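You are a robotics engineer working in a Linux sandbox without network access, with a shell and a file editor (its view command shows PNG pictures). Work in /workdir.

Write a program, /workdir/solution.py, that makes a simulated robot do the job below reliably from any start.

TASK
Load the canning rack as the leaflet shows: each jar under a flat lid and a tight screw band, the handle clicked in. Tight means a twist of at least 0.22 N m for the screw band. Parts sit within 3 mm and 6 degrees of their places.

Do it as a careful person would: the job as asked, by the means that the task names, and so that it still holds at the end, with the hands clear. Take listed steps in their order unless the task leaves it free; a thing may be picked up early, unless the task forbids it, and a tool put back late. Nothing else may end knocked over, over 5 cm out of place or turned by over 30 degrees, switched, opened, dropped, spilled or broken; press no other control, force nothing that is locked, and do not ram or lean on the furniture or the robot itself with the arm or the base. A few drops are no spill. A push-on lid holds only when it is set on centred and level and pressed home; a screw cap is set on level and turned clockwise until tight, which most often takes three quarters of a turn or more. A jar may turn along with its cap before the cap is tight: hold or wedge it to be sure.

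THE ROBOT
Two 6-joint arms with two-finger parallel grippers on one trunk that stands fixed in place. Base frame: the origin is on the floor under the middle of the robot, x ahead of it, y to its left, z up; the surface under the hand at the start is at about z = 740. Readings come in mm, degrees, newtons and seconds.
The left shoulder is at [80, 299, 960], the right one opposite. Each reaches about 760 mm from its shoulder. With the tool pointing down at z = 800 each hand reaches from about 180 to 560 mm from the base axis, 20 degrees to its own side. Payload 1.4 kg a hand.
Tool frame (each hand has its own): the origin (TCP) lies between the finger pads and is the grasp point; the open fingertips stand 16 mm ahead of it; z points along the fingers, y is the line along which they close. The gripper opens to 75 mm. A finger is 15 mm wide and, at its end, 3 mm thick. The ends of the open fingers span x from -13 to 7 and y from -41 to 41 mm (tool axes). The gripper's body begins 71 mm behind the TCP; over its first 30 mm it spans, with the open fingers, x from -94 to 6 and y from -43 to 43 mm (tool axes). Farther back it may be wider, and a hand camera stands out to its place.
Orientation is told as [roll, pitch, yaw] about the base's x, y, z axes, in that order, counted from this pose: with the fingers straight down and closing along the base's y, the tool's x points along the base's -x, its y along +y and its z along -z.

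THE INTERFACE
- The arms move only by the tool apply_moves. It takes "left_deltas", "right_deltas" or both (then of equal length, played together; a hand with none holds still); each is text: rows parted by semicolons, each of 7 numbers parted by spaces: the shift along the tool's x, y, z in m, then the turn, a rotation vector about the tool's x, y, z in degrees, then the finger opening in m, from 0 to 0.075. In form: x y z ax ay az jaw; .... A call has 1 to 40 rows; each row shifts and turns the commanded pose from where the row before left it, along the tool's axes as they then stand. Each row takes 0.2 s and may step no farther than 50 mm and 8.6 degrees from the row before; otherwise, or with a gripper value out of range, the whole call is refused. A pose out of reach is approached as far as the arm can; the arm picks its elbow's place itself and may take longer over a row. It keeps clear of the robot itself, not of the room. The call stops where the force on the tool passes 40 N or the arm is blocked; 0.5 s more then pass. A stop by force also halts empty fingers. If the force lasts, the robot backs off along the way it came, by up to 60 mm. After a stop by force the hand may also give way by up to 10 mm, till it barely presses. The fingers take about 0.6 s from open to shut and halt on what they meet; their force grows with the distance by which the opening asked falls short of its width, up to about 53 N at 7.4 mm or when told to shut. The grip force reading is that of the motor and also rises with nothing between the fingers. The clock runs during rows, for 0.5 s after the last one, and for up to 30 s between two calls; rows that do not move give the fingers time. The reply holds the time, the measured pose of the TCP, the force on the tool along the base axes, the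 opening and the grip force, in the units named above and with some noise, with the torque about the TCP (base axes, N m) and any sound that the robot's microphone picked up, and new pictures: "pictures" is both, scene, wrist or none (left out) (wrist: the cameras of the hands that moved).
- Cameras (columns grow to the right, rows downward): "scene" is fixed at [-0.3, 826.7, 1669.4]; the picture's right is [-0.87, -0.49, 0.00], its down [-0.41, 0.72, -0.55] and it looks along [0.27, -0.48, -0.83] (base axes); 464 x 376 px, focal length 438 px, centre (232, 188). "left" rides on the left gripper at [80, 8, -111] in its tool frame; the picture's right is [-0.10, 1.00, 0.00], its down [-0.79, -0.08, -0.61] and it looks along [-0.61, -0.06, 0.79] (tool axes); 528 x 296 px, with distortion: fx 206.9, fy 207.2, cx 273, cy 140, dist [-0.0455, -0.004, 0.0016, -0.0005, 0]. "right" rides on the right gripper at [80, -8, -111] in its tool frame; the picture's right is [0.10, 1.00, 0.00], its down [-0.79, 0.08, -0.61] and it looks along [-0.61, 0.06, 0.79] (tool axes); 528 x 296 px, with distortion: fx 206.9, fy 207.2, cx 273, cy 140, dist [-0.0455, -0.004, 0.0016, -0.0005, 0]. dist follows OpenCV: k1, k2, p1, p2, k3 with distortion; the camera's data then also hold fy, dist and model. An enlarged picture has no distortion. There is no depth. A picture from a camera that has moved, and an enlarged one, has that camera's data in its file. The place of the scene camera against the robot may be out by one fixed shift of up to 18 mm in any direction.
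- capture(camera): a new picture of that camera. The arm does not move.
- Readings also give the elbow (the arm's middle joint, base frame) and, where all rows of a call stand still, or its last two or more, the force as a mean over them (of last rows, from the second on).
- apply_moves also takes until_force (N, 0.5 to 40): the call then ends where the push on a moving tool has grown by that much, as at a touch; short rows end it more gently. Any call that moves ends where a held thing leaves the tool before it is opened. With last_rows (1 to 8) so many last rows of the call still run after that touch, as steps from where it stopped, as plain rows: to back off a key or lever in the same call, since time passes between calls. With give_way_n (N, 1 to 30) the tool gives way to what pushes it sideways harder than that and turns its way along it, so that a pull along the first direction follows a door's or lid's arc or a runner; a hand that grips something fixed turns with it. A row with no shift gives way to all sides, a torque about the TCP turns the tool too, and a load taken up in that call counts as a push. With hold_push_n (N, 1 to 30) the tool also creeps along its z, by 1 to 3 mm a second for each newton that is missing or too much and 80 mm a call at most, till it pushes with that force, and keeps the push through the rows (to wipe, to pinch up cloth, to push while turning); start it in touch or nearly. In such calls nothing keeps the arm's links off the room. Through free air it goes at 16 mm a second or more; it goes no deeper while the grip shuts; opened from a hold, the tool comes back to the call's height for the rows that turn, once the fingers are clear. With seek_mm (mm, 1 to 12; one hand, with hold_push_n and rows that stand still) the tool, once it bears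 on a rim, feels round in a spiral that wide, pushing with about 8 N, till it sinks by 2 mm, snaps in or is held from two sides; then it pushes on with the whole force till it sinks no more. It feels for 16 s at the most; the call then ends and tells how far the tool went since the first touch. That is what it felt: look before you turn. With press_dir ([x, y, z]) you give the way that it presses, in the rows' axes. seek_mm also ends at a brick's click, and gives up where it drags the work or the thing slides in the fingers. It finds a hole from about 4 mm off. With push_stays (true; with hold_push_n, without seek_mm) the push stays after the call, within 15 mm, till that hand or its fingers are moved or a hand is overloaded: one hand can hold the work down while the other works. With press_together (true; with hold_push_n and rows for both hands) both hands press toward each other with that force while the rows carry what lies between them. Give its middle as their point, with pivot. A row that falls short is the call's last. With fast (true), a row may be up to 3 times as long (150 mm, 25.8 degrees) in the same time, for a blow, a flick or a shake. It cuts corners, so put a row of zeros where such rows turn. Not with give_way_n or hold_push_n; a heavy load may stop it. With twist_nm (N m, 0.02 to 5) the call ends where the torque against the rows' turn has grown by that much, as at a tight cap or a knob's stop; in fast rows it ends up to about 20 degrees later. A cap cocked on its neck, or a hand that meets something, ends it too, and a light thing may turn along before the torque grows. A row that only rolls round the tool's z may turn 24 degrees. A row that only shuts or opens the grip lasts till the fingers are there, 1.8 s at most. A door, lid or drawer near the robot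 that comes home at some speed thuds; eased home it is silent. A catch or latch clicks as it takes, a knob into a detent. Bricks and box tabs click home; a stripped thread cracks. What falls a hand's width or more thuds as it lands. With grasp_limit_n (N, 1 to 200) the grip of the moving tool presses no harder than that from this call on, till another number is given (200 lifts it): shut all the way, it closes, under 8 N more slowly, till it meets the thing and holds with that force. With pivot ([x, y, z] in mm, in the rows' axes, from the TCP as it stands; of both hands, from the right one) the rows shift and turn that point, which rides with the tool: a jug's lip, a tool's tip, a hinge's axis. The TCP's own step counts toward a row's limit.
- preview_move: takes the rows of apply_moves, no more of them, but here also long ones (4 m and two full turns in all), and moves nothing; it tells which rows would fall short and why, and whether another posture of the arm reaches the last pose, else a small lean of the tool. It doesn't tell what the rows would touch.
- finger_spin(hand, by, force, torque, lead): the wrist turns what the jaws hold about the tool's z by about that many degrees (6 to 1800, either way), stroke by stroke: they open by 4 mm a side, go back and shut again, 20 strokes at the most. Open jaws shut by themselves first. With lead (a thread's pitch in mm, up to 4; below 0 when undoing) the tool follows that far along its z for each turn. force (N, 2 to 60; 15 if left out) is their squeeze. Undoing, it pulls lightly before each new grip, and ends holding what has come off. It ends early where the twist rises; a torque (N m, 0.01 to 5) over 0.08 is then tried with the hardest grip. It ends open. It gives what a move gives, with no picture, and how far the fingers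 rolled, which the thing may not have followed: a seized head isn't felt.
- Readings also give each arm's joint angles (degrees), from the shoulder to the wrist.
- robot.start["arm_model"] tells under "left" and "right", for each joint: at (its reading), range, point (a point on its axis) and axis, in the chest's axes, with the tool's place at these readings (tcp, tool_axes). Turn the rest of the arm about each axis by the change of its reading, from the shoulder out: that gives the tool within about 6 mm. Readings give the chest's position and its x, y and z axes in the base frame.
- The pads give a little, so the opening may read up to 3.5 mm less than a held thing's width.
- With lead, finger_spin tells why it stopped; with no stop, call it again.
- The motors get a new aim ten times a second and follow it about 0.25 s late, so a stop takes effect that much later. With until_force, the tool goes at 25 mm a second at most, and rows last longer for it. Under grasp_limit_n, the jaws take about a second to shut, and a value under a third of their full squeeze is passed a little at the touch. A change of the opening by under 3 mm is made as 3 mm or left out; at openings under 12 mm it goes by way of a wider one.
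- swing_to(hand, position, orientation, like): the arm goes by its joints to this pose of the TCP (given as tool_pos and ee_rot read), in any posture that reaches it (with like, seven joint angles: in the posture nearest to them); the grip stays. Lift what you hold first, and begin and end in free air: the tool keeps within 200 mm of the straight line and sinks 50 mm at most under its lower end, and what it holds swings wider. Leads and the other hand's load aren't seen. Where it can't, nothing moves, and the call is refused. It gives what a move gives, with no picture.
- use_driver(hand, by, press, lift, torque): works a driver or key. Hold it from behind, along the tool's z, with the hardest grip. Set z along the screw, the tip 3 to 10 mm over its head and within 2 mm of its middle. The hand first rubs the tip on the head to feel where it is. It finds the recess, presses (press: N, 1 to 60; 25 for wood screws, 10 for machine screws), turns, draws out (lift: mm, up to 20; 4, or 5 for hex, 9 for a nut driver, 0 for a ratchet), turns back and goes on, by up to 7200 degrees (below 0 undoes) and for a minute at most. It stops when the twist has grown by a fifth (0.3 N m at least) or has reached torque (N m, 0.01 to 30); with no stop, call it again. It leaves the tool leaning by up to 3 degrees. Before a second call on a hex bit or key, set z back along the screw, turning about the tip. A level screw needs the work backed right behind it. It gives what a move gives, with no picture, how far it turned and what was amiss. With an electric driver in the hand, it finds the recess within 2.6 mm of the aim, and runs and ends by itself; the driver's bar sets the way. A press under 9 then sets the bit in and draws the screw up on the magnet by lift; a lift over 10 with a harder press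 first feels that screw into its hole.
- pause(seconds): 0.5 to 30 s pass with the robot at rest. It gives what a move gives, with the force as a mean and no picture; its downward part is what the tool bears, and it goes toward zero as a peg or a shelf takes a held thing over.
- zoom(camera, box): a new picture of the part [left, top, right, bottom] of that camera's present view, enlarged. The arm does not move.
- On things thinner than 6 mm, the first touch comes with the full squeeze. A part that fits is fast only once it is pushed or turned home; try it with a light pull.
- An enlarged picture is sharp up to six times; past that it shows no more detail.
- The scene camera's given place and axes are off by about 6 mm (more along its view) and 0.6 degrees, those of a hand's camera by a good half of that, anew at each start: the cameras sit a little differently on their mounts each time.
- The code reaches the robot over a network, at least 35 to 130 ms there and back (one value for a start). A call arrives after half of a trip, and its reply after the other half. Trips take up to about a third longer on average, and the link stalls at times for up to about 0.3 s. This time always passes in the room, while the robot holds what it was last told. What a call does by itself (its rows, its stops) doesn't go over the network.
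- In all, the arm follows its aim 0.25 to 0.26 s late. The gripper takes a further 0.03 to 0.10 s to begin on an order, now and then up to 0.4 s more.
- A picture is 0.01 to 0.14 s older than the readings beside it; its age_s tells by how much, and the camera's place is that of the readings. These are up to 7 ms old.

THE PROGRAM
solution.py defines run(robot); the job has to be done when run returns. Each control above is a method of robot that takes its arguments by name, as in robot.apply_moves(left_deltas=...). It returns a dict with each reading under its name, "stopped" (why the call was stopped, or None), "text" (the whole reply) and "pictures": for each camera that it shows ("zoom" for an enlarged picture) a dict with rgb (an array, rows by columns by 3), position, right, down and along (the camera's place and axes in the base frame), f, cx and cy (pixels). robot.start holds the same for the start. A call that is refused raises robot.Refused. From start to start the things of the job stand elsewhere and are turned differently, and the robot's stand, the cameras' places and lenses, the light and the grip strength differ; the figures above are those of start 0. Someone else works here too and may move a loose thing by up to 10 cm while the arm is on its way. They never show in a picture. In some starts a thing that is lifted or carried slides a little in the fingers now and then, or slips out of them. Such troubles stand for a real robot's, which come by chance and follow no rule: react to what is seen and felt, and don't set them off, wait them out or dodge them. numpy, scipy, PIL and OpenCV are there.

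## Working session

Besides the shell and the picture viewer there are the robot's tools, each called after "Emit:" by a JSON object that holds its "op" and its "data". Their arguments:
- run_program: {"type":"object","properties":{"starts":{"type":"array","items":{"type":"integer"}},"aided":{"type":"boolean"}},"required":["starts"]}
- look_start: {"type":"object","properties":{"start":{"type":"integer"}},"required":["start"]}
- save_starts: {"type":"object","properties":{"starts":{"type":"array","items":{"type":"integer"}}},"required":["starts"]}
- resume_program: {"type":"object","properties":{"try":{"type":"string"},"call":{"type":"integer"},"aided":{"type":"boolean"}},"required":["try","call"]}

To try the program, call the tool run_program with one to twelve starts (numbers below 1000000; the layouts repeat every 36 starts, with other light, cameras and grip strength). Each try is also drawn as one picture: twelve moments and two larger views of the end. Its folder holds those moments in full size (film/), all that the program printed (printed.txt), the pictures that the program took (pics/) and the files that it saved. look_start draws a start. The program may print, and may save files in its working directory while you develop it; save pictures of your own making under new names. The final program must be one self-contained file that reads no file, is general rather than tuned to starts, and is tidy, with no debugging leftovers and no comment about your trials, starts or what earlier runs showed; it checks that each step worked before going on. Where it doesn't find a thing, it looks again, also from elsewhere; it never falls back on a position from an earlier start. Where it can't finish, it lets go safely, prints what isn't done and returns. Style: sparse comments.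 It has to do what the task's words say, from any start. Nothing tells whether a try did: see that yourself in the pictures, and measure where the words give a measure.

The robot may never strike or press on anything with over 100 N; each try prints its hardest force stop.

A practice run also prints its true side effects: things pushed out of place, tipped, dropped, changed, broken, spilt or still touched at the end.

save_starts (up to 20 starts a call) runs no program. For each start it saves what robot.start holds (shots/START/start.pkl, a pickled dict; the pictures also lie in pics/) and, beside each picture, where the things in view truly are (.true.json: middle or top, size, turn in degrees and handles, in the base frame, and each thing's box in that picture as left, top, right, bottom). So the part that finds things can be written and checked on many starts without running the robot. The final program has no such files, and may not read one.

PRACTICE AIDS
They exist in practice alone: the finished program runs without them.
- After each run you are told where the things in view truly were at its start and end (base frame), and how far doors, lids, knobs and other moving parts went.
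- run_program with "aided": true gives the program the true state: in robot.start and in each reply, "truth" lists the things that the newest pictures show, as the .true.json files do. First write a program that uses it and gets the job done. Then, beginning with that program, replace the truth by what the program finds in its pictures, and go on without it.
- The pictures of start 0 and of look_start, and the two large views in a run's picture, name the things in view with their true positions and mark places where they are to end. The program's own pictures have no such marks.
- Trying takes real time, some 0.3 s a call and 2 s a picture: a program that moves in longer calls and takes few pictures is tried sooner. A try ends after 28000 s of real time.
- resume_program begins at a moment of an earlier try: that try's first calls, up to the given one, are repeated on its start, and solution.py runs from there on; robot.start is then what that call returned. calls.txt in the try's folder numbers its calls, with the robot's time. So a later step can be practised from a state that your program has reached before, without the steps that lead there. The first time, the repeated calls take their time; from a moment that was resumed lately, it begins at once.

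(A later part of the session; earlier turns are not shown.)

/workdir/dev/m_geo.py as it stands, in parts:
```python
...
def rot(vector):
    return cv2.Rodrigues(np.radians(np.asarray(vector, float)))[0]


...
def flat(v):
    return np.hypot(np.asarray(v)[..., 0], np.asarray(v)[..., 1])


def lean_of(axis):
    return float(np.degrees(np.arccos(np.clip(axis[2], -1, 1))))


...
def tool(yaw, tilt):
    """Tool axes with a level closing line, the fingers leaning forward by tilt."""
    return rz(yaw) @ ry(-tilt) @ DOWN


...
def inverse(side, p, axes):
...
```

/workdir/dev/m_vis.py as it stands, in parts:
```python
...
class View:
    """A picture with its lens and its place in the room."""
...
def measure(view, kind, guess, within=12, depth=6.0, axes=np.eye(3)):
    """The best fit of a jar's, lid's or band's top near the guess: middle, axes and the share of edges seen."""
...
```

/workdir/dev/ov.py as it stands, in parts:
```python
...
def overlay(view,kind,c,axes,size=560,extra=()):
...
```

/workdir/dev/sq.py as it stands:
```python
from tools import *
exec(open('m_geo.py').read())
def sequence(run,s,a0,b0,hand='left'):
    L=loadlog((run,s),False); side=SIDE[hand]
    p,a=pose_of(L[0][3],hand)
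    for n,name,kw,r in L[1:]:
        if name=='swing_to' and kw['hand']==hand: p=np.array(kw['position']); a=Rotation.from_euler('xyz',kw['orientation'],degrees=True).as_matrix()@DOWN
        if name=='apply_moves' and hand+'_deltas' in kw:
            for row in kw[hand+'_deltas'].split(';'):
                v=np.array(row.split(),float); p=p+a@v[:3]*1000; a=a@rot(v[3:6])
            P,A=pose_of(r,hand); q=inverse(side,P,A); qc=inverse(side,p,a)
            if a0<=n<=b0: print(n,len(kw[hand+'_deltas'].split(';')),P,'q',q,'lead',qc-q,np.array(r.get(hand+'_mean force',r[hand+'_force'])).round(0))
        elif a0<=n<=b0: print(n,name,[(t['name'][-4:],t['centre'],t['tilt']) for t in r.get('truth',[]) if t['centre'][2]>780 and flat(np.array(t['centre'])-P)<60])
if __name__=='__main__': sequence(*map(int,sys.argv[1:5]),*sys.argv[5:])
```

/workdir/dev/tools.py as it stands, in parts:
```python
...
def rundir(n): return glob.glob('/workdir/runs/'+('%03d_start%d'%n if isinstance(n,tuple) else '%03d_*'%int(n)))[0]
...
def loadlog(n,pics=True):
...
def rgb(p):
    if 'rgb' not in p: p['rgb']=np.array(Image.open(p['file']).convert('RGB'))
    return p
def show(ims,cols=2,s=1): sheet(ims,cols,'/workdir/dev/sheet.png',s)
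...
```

View /workdir/runs/021_start12/film.png

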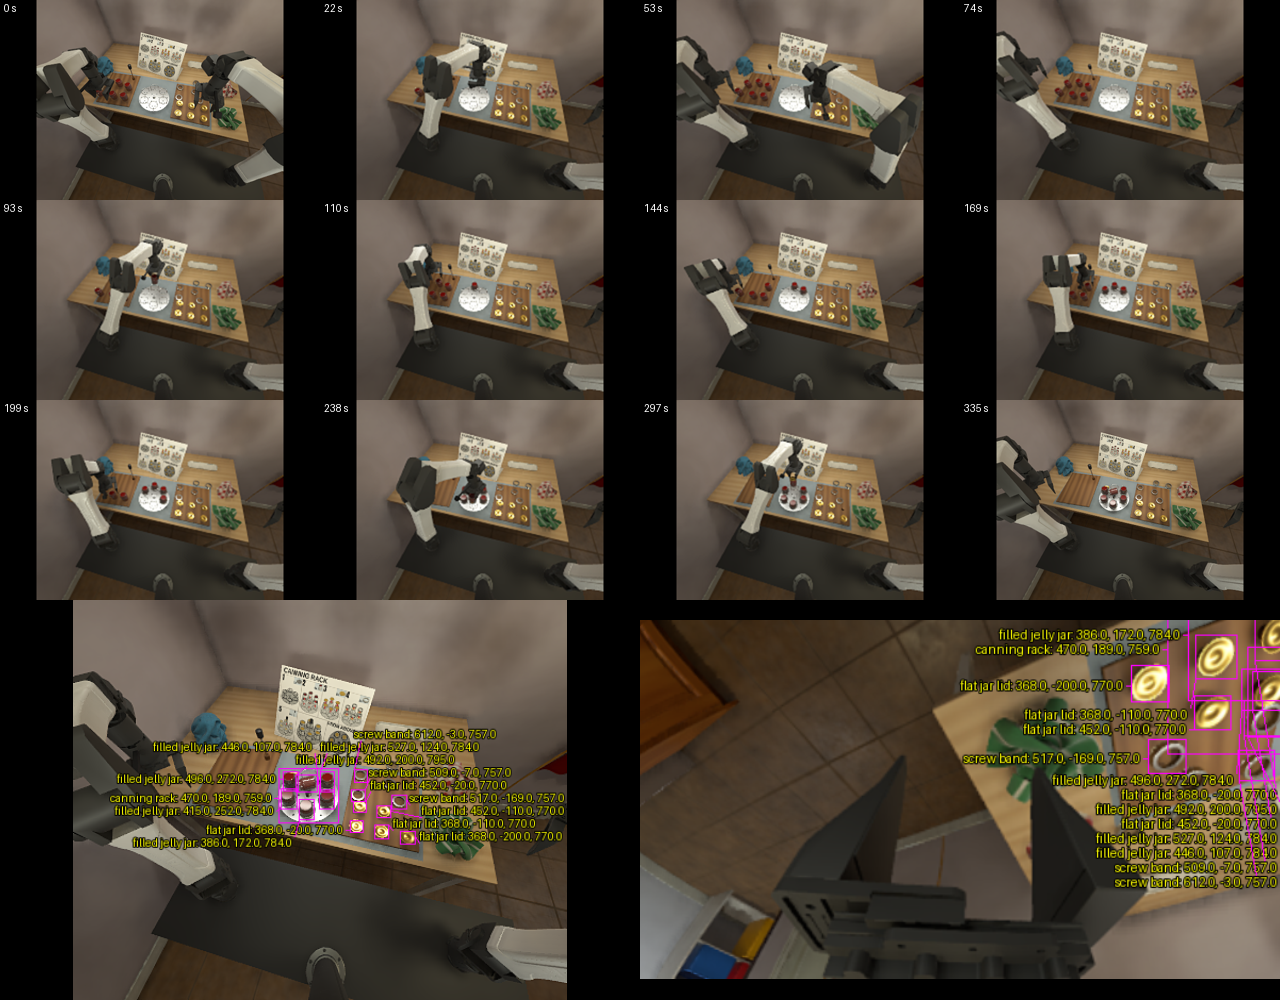

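```bash
cd /workdir/dev; grep -h -B3 -A1 "out of reach" ../runs/021_start{1,2}/notes.txt | cut -c1-260 | head -50; for s in 0 1 2 4 6 7 9 12 13 17; do echo -n "$s: "; grep -E "locate (jar|lid|band).* 0\.[0-4][0-9] [0-9.]+ False" ../runs/021_start$s/notes.txt | awk '{printf "%s %s; ",$1,$4}'; echo; done
```

```text
370 547s travel 1 26.15 24
372 551s locate band [488.7 -170.3 768.5] 0.98 0.81 False
372 551s pick left band [488.7 -170.3 768.5] (28.00 -47.47 38)
386 !! apply_moves None ['left hand out of reach, approached as far as the arm can: row 1 (row 1: the arm is stretched; short by 10.0 mm and 2.0 degrees)']
387 570s at [0.7 -0.3 -3.6]
--
473 681s scan ((lying [555.8 -284.4 773.0] 0.42))
473 681s travel 1 90.88 24
475 684s lying 0.44 [560.8 -298.4 773.0] 309.00
475 684s TROUBLE the lying jar is out of reach
477 687s == 0 (0 2 2 2 2 2)
--
493 714s scan ((lying [560.8 -298.4 773.0] 0.42))
493 714s travel 1 81.06 24
495 719s lying 0.43 [558.8 -293.4 773.0] 129.00
495 719s TROUBLE the lying jar is out of reach
497 722s == 0 (0 2 2 2 2 2)
--
513 750s scan ((lying [558.8 -293.4 773.0] 0.42))
513 750s travel 1 81.74 24
515 754s lying 0.45 [562.8 -299.4 773.0] 309.00
515 754s TROUBLE the lying jar is out of reach
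517 757s == 0 (0 2 2 2 2 2)
--
533 785s scan ((lying [562.8 -299.4 773.0] 0.42))
533 785s travel 1 81.65 24
535 790s lying 0.42 [560.8 -296.4 773.0] 129.00
535 790s TROUBLE the lying jar is out of reach
537 792s == 0 (0 2 2 2 2 2)
--
553 820s scan ((lying [560.8 -296.4 773.0] 0.42))
553 820s travel 1 82.31 24
555 825s lying 0.43 [566.8 -298.4 773.0] 129.00
555 825s TROUBLE the lying jar is out of reach
557 828s == 0 (0 2 2 2 2 2)
--
573 856s scan ((lying [566.8 -298.4 773.0] 0.42))
573 856s travel 1 81.66 24
575 861s lying 0.41 [567.8 -302.4 773.0] 138.00
575 861s TROUBLE the lying jar is out of reach
577 863s travel 1 111.02 24
--
377 564s   drawn [-0.73 0.76 -0.60]
378 565s   level [-8.3 0.7 -2.3]
380 568s   wiggled [-8.5 0.1 -2.1]
382 !! apply_moves None ["left hand out of reach, approached as far as the arm can: row 1 (row 1: the arm can't take that pose from this posture; short by 0.0 mm and 3.0 degrees)"]
384 571s locate band [631.2 229.2 837.4] 0.44 2.88 False
--
551 808s scan ((lying [599.1 -279.1 773.0] 0.44))
551 808s travel 1 82.27 24
0: 284 band; 288 band; 
1: 410 band; 
2: 315 lid; 319 lid; 323 lid; 327 lid; 331 lid; 335 lid; 384 band; 393 band; 404 band; 415 band; 424 band; 433 band; 444 band; 509 jar; 513 jar; 533 jar; 
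4: 289 lid; 
6: 504 band; 
7: 354 band; 
9: 66 jar; 70 jar; 141 jar; 314 band; 
12: 138 jar; 
13: 386 jar; 
17: 
```

```bash
cd /workdir/dev; cat > lo.py <<'E'
from tools import *
exec(open('m_geo.py').read()); exec(open('m_vis.py').read())
import re
def vecs(l): return [np.array(x.split(),float) for x in re.findall(r'\[(.*?)\]',l)]
for s in (0,1,2,4,6,7,9,12,13,17):
    L=loadlog((21,s)); N=open(rundir((21,s))+'/notes.txt').read().splitlines(); out=[]
    for i,l in enumerate(N):
        if ' lid off (' in l:
            n=int(l.split()[0]); e=L[n][3]; c=vecs(N[i-1])[0]; v=View(rgb(e['pictures']['zoom']),*e['note']['camera'])
            c2,a,sh=measure(v,'lid',c,6,3.0); T=[t for t in e['truth'] if 'flat' in t['name'] and flat(np.array(t['centre'])-c)<12]
            out.append('%.1f(%s;%d)'%(lean_of(a[:,2]),T and '%d,%d'%(T[0]['tilt'],T[0]['centre'][2]-821),lean_of((v.p-c)/np.linalg.norm(v.p-c))))
    print(s,' '.join(out))
E
python3 lo.py; python3 - <<'E'
exec(open('/workdir/dev/m_geo.py').read())
for d in (450,500,550,600,650,690):
    print(d,[int(inverse(1,np.array([60+d,300,775.])-tool(0,t)@[0,0,12],tool(0,t))[2]) for t in (0,10,20,30,38,46,54)], [int(inverse(1,np.array([60+d,300,775.])-tool(0,t)@[0,0,12],tool(0,t))[3]) for t in (0,10,20,30,38,46,54)])
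E
```

```text
0 0.3(0,0;33) 0.4(0,0;29) 1.6(0,0;31) 0.2(0,0;31) 1.2(0,0;33) 1.7(0,0;32)
1 0.5(0,0;40) 8.5(8,2;30) 1.1(0,0;27) 0.7(0,0;30) 1.5(0,0;30) 1.9(0,0;30) 1.4(0,0;29)
2 0.7(0,0;49) 0.7(0,0;49) 8.1(7,2;41) 0.8(0,0;38) 1.2(0,0;35) 0.7(0,0;40)
4 0.5(0,0;49) 0.6(0,0;34) 1.4(0,0;30) 1.5(0,0;32) 1.2(0,0;30)
6 0.3(0,0;48) 4.9(5,1;37) 8.2(8,2;34) 0.1(0,0;28) 0.5(0,0;33) 5.3(6,1;34) 0.4(0,2;34) 1.0(0,0;33) 0.4(0,0;43)
7 0.4(0,0;50) 0.5(0,0;43) 0.4(0,0;39) 8.5(8,2;34) 1.5(0,0;27) 1.1(0,0;33) 1.1(0,0;34)
9 0.6(0,0;43) 0.5(0,0;31) 1.6(0,0;31) 0.5(0,0;31) 0.9(0,0;32) 1.8(0,0;32)
12 5.7(6,1;58)
13 0.4(0,0;43) 0.5(0,0;31) 0.7(0,0;33) 1.0(0,0;31) 1.3(0,0;31) 2.0(0,0;37)
17 0.2(0,0;33) 0.2(0,0;33) 0.4(0,0;32) 0.5(0,0;33) 1.3(0,0;33) 1.7(0,0;33)
450 [57, 78, 95, 109, 119, 128, 135] [61, 42, 24, 6, -8, -24, -41]
500 [13, 53, 76, 93, 104, 114, 122] [83, 54, 32, 13, -2, -17, -34]
550 [13, 13, 50, 74, 88, 99, 107] [82, 73, 45, 22, 5, -10, -26]
600 [13, 13, 13, 46, 67, 81, 91] [82, 73, 63, 35, 15, -1, -17]
650 [13, 13, 13, 13, 30, 57, 71] [81, 72, 62, 52, 34, 10, -7]
690 [13, 13, 13, 13, 13, 13, 49] [81, 72, 62, 51, 42, 32, 3]
```

```bash
cd /workdir/dev; grep -h -B4 -A1 -E " hold " ../runs/021_start1/notes.txt | awk '($1>=236 && $1<=246)||($1>=295 && $1<=303)' | grep -v travel | cut -c1-120; grep -h -B4 -A1 -E " hold " ../runs/021_start7/notes.txt | awk '($1>=155 && $1<=170)' | grep -v travel | cut -c1-120; python3 - <<'E'
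from ov import *
import re
ims=[]
for s,lo,hi in ((1,236,246),(1,295,303),(7,155,170)):
    L=loadlog((21,s))
    for l in open(rundir((21,s))+'/notes.txt'):
        w=l.split()
        if len(w)>2 and w[2]=='hold' and lo<=int(w[0])<=hi:
            e=L[int(w[0])][3]; v=View(rgb(e['pictures']['zoom']),*e['note']['camera']); p,ax=e['note']['pose']
            V=[np.array(x.split(),float) for x in re.findall(r'\[(.*?)\]',l)]
            ims.append(overlay(v,'lid',p+ax@V[1],rot(V[2]))); ims.append(overlay(v,'lid',p+ax@V[0],np.eye(3)))
show(ims[::2]+ims[1::2],3,0.8)
E
```

```text
243 371s at [2.7 -5.5 4.3]
244 372s width 46.40
296 443s at [-2.5 4.1 -8.7]
297 446s width 46.90
300 451s hold [-4.9 -0.0 4.4] [-6.2 -0.1 5.1] 1.00 [0.06 0.14 0.00]
300 451s target jar [470.0 336.4 818.3] [-2.6 2.0 -2.2] 1.00 [-0.00 -0.00 0.00]
159 242s pick left lid [446.5 -154.8 771.5] (22.25 -63.96 30)
166 250s at [-1.8 2.4 -8.5]
167 251s width 47.10
170 257s hold [-5.3 0.0 6.5] [-5.6 -0.2 5.7] 1.01 [0.87 1.43 -0.00]
170 257s target jar [614.9 254.9 819.4] [-1.3 -2.1 -1.6] 0.90 [0.00 0.00 0.00]
```

View /workdir/dev/sheet.png

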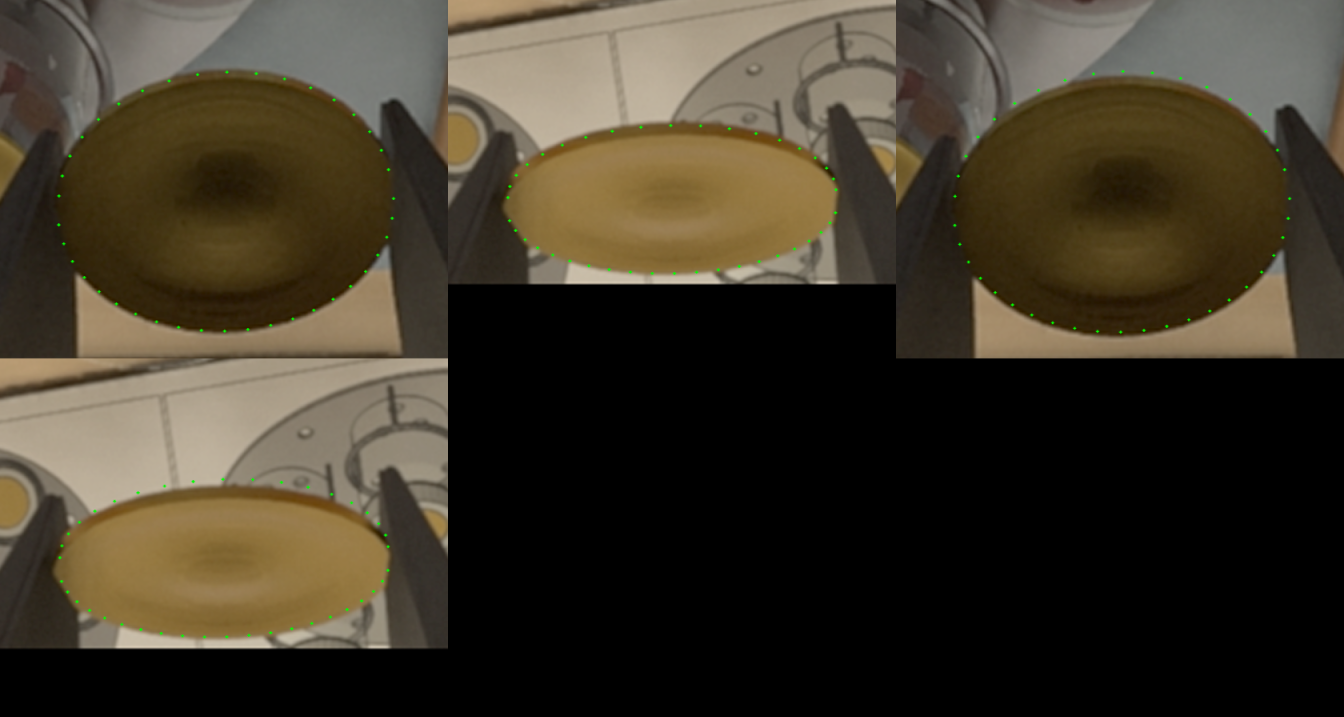

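```bash
cd /workdir/dev; python3 sq.py 21 1 289 297 | cut -c1-150; python3 sq.py 21 1 232 246 | cut -c1-150;  python3 sq.py 21 7 159 167 | cut -c1-150; grep -E "^24[3-9] " ../runs/021_start1/notes.txt | cut -c1-150
```

```text
289 zoom []
290 4 [405.2 -55.5 794.3] q [46.06 66.5  43.46 63.73 90.57 -0.24] lead [ 0.21  0.14  0.6  -1.76 -0.67 -0.53] [-3.  3.  0.]
291 3 [407.5 -54.7 788.5] q [45.74 65.98 45.77 61.25 90.36 -0.36] lead [ 0.05 -2.    1.48 -1.12 -0.46 -0.41] [ 2. -2.  0.]
292 3 [405.1 -54.3 781.7] q [45.8  66.81 45.74 61.15 90.07 -0.3 ] lead [-0.06 -0.56  0.03  0.1   0.04 -0.06] [-0.  0.  0.]
293 3 [405.5 -52.6 782.1] q [45.8  66.75 45.78 61.36 90.57 -0.3 ] lead [ 0.   -0.33 -0.05 -0.04 -0.1   0.  ] [-1.  1. -0.]
294 3 [405.9 -53.3 783.6] q [45.82 66.8  45.33 61.67 90.57 -0.28] lead [-0.02 -0.41  0.44 -0.3  -0.   -0.02] [-0.  0. -0.]
295 3 [408.  -55.3 788.5] q [45.78 66.66 44.46 62.09 90.46 -0.32] lead [ 0.05 -0.04  0.86 -0.42  0.11  0.04] [-3.  1. -0.]
296 3 [403.8 -50.5 777.6] q [45.74 68.43 43.62 63.25 90.48 -0.26] lead [ 0.04 -1.44  0.83 -0.96 -0.02 -0.06] [ 0.  1. -0.]
297 1 [403.8 -50.8 777.9] q [45.8  68.31 43.77 63.12 90.57 -0.3 ] lead [-0.02 -1.33  0.68 -0.82 -0.11 -0.02] [-1.  0. -0.]
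232 zoom []
233 4 [ 325.  -140.9  804. ] q [59.12 77.14 19.98 75.68 90.2  -0.77] lead [-0.15  3.8  -4.86  2.27  0.81  0.78] [-0.  0.  0.]
234 3 [ 331.8 -153.1  814.5] q [59.16 77.59 16.57 75.04 90.12 -0.93] lead [-0.03 -0.42  3.35 -0.09  0.08  0.16] [-1.  2.  0.]
235 3 [ 320.1 -135.8  784.9] q [59.15 81.64 15.37 78.29 89.73 -0.84] lead [ 0.   -2.36  1.07 -1.76  0.03 -0.08] [ 1.  0. -0.]
236 3 [ 322.2 -138.6  790.9] q [59.11 79.66 17.94 76.6  89.71 -0.89] lead [ 0.04  0.68 -2.79  1.07  0.02  0.04] [-1. -1. -1.]
237 3 [ 325.3 -143.2  800.3] q [59.07 78.13 18.8  75.58 89.68 -0.92] lead [ 0.04  0.75 -0.93  0.52  0.03  0.04] [1. 0. 0.]
238 4 [ 322.2 -141.3  787.9] q [59.42 80.59 16.71 76.5  90.21 -0.87] lead [ 0.44  1.49 -1.58  0.29  0.81  0.88] [0. 0. 1.]
239 3 [ 325.  -144.7  789.8] q [59.31 80.31 16.77 75.61 90.09 -0.88] lead [ 0.11  0.33 -0.17  0.34  0.12  0.01] [-1.  1.  0.]
240 3 [ 319.9 -135.7  773.7] q [59.24 81.61 18.02 75.97 89.93 -0.86] lead [ 0.08 -1.05 -1.36 -0.3  -0.08 -0.02] [-0. -0. -2.]
241 3 [ 322.1 -141.   781.2] q [59.22 81.86 15.66 76.58 89.61 -0.87] lead [ 0.01 -1.73  2.29 -1.26  0.05  0.01] [ 1. -1. -0.]
242 3 [ 325.4 -144.3  800.1] q [59.12 77.48 20.14 74.58 89.68 -0.87] lead [ 0.1   3.83 -4.65  2.09 -0.07  0.  ] [0. 1. 0.]
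243 3 [ 326.5 -148.8  791.6] q [59.08 78.77 19.44 73.3  89.06 -0.91] lead [ 0.04 -0.15  0.65  0.69  0.24  0.04] [-1. -1.  1.]
244 1 [ 329.3 -154.   804.9] q [59.13 78.32 17.29 74.1  89.14 -0.86] lead [-0.01  0.3   2.81 -0.12  0.16 -0.01] [-0.  0.  1.]
245 4 [ 322.7 -140.4  836.1] q [58.95 66.32 34.18 69.32 89.03 -0.94] lead [-0.04 -2.13  0.55 -0.68  0.21 -0.15] [ 2. -3. -0.]
246 18 [541.7 201.3 902.8] q [11.88 60.16 30.84 79.4  90.9  -0.02] lead [ 0.17 -3.22  3.45 -1.03  0.29  0.74] [ 3. -1. -0.]
159 zoom []
160 3 [ 446.7 -148.4  796.8] q [ 48.13  67.56  43.65  39.94  83.45 -10.12] lead [-0.11 -1.72  0.03 -0.64  0.5   0.29] [ 2. -3. -0.]
161 3 [ 447.2 -149.3  783.2] q [ 48.18  68.82  44.27  38.05  83.52 -10.16] lead [-0.12  1.12  0.52 -0.51  0.37 -0.41] [-0. -0.  0.]
162 3 [ 446.8 -149.5  783. ] q [ 48.16  68.86  44.25  38.07  83.32 -10.18] lead [ 0.01 -0.23  0.01 -0.02  0.2   0.02] [-2.  2. -0.]
163 3 [ 446.8 -149.7  783.3] q [ 48.18  68.9   44.1   38.18  83.32 -10.17] lead [-0.01 -0.33  0.15 -0.11 -0.01 -0.01] [ 0.  1. -0.]
164 3 [ 448.6 -150.9  785.6] q [ 48.13  68.97  43.57  38.24  83.33 -10.17] lead [ 0.05 -0.34  0.53 -0.06 -0.    0.  ] [-2.  3.  0.]
165 3 [ 447.2 -150.8  787.9] q [ 48.15  68.81  43.29  38.93  83.08 -10.18] lead [-0.03  0.05  0.27 -0.31 -0.09  0.  ] [-3.  1. -0.]
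166 3 [ 445.3 -148.4  778.5] q [ 48.14  69.64  43.5   38.8   83.08 -10.19] lead [ 0.02 -0.71 -0.22  0.14 -0.    0.02] [ 2. -1. -1.]
167 1 [ 445.2 -148.5  778.6] q [ 48.15  69.64  43.49  38.81  83.09 -10.18] lead [ 0.   -0.7  -0.21  0.12 -0.01  0.  ] [ 1. -2. -0.]
243 371s at [2.7 -5.5 4.3]
244 372s width 46.40
245 374s travel 1 35.82 24
247 378s hold [17.8 0.0 27.6] [3.4 -0.5 31.6] 0.52 [4.1 8.4 0.1]
247 378s target jar [528.0 198.9 820.0] [4.6 2.7 -0.5] 0.90 [-0.00 -0.00 0.00]
```

```bash
cd /workdir/dev; cat mock.py
```

```text
"""Kinematic stand-in for the robot with perfect eyes: catches logic and reach errors."""
import sys,os,json,glob,pickle,io,time
import numpy as np
os.makedirs('/tmp/mock',exist_ok=True); os.chdir('/tmp/mock')
exec(compile(open('/workdir/solution.py').read(),'/workdir/solution.py','exec'))
class W: pass
def layout(s):
    T={}
    for f in glob.glob(f'/workdir/shots/{s}/pics/*.true.json'):
        d=json.load(open(f)); d=d if isinstance(d,list) else d.get('things',d)
        for t in d: T[t['name'],tuple(t['centre'])]=t
    rng=np.random.default_rng(s); W.things=[]
    for t in T.values():
        c=np.array(t['centre'],float)
        if 'rack' in t['name']: W.rack=np.r_[c[:2],t['yaw']%60]
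        elif 'jelly' in t['name']: W.things.append(dict(kind='jar',top=c+(37*UP if t['tilt']<30 else [0,37,0]),axis=UP if t['tilt']<30 else np.array([0,1.,0])))
        elif 'lid' in t['name']: W.things.append(dict(kind='lid',top=c+2.3*UP,axis=UP))
        elif 'band' in t['name']: W.things.append(dict(kind='band',top=c+7*UP,axis=UP))
    lids=np.mean([t['top'] for t in W.things if t['kind']=='lid'],0); jars=np.mean([t['top'] for t in W.things if t['kind']=='jar'],0)
    for kind,n,c,z,sp in (('band',3,lids+[210,0,0],764,(70,110,0)),('handle',1,jars+[130,-110,0],911,(40,30,0))):
        while n:
            p=at_height(c,z)+rng.uniform(-1,1,3)*sp
            if min(flat(p-t['top']) for t in W.things)>(60 if kind=='band' else 62-rng.random()*10): W.things.append(dict(kind=kind,top=p,axis=UP)); n-=1
class Robot:
    class Refused(Exception): pass
    def __init__(s,n):
        s.start=pickle.load(open(f'/workdir/shots/{n}/start.pkl','rb')); s.clock=0; s.calls=0; s.held=None
        s.arms={h:Arm(s,h) for h in SIDE}
        for a in s.arms.values(): a.tw=0
    def reply(s,**k):
        r=dict(stopped=None,text='',clock=s.clock,pictures={},**k)
        for h,a in s.arms.items():
            p,x=forward(a.side,a.q); r[h+'_tool_pos']=p; r[h+'_ee_rot']=Rotation.from_matrix(x@DOWN).as_euler('xyz',degrees=True)
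            r[h+'_grip_width']=a.width; r[h+'_force']=np.zeros(3); r[h+'_torque']=np.array([0,0,.6*(abs(x[2,1])>.2)]); r[h+'_joint angles']=[0]*7
        if s.held and s.held[0]['kind']=='handle' and s.held[0]['top'][2]<925 and flat(s.held[0]['top'][:2]-W.rack[:2])<9: r['text']='heard: snap'
        return r
    def swing_to(s,hand,position,orientation,like):
        s.arms[hand].command=np.array(position),Rotation.from_euler('xyz',orientation,degrees=True).as_matrix()@DOWN; return s.reply()
    def apply_moves(s,pictures,**k):
        h='left' if 'left_deltas' in k else 'right'; a=s.arms[h]; s.calls+=1; s.clock+=.6
        for row in k[h+'_deltas'].split(';'):
            v=np.array(row.split(),float); p,x=a.command; a.command=p+x@v[:3]*1000,x@rot(v[3:6]); s.clock+=.2
            assert np.linalg.norm(v[:3])<=.05 and np.linalg.norm(v[3:6])<=8.6
            load=(s.held is not None and s.held[0]['kind']=='jar')*2.5; a.load=load; c=inverse(a.side,*a.command)-a.sag(a.q); old=a.pose()[1]
            a.q=np.clip(a.q,c-a.drag(a.q,1)*1.1,c-a.drag(a.q,-1)*1.1); p,x=a.pose()
            if s.held and s.held[3]==h:
                t=s.held[0]
                if 'thread' in t: t['thread']+=max(0,-rotvec(x@old.T)[2]); t['top'][2]=BAND_TOP+max(0,5-t['thread']/100)
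                else: t['top'],t['axis']=p+x@s.held[1],x@s.held[2]
            if v[6]==0 and a.width>60:
                near=[t for t in W.things if np.linalg.norm(t['top']-t['axis']*min(GRIP_DEPTH[t['kind']]-8,30)-p)<22]
                t=max(near,key=lambda t:t['top'][2]) if near else None
                a.width=np.mean(GRIP_WIDTH[t['kind']]) if t else 0; s.held=t and (t,(t['top']-p)@x,t['axis']@x,h)
            elif v[6]>0:
                if s.held and s.held[3]==h:
                    t=s.held[0]; s.held=None; inrack=flat(t['top'][:2]-W.rack[:2])<110
                    if t['kind']!='handle':
                        if t['axis'][2]>.8: t['axis']=UP; t['top'][2]={'jar':JAR_TOP,'lid':LID_TOP,'band':t['top'][2] if 'thread' in t else BAND_TOP+5}[t['kind']] if inrack else {'jar':824,'lid':772,'band':764}[t['kind']]
                        else: t['top'][2]=778
                    if inrack and t['kind']=='band':
                        t.setdefault('thread',0); t['top'][:2]=min((u['top'] for u in W.things if u['kind']=='jar'),key=lambda q:flat(q-t['top']))[:2]
                a.width=v[6]*1000
        return s.reply()
    def capture(s,camera): s.clock+=.1; return dict(pictures={camera:s.start['pictures'][camera]})
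    def zoom(s,camera,box): s.clock+=.1; return dict(pictures={'zoom':s.start['pictures'][camera]})
def near(kind,g,within,lying=False):
    c=[t for t in W.things if t['kind']==kind and (t['axis'][2]<.5)==lying and np.linalg.norm((t['top']-37*t['axis']*lying-g)*[1,1,.5])<within+6]
    return c[0] if c else None
def measure(view,kind,g,within=12,depth=6,axes=None):
    t=near(kind,g,within); return (t['top'].copy(),levelling(t['axis']).T,1.) if t else (g,np.eye(3),0.)
def coloured_like(*a): return True
def measure_knob(view,g,within=12,depth=4):
    t=near('handle',g,within); return (1.,t['top'].copy()) if t else (0.,g)
def measure_lying(view,g,within=12):
    t=near('jar',g,within,True); return (1.,t['top']-37*t['axis'],bearing(t['axis'])) if t else (0.,g,0)
def vis(view,kind,allowed,lying=False): return [t for t in W.things if t['kind']==kind and (t['axis'][2]<.5)==lying and allowed(t['top']) and view.free(view.project(t['top'])) and flat(t['top']-view.p)<350]
def find_round(view,kind,z,allowed): return [(.8,t['top'].copy()) for t in vis(view,kind,allowed)]
def find_knob(view,allowed): return find_round(view,'handle',0,allowed)
def find_lying(view,allowed): return [(.8,t['top']-37*t['axis'],bearing(t['axis'])) for t in vis(view,'jar',allowed,True)]
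def track_rack(view,rack,within,turn): return W.rack,PLATE,15
def measure_socket(view,g): return at_height(W.rack,SOCKET_TOP)
def measure_rod(view,tip,axis): return tip,1.
def cal(self): self.rack=W.rack.copy()
def calr(self): self.search(RIGHT_VIEWS[:4],('lid','band'),lambda:False)
Table.calibrate_left,Table.calibrate_right=cal,calr
for n in map(int,sys.argv[1:]):
    layout(n); r=Robot(n); t=time.time()
    if 'LOG' in globals(): LOG.write(f'######## {n}\n')
    run(r)
    print(n,'clock %.0f calls %d cpu %.0f'%(r.clock,r.calls,time.time()-t),'in rack',{k:sum(t['kind']==k and flat(t['top'][:2]-W.rack[:2])<95 for t in W.things) for k in ('jar','lid','band','handle')},flush=True)
```

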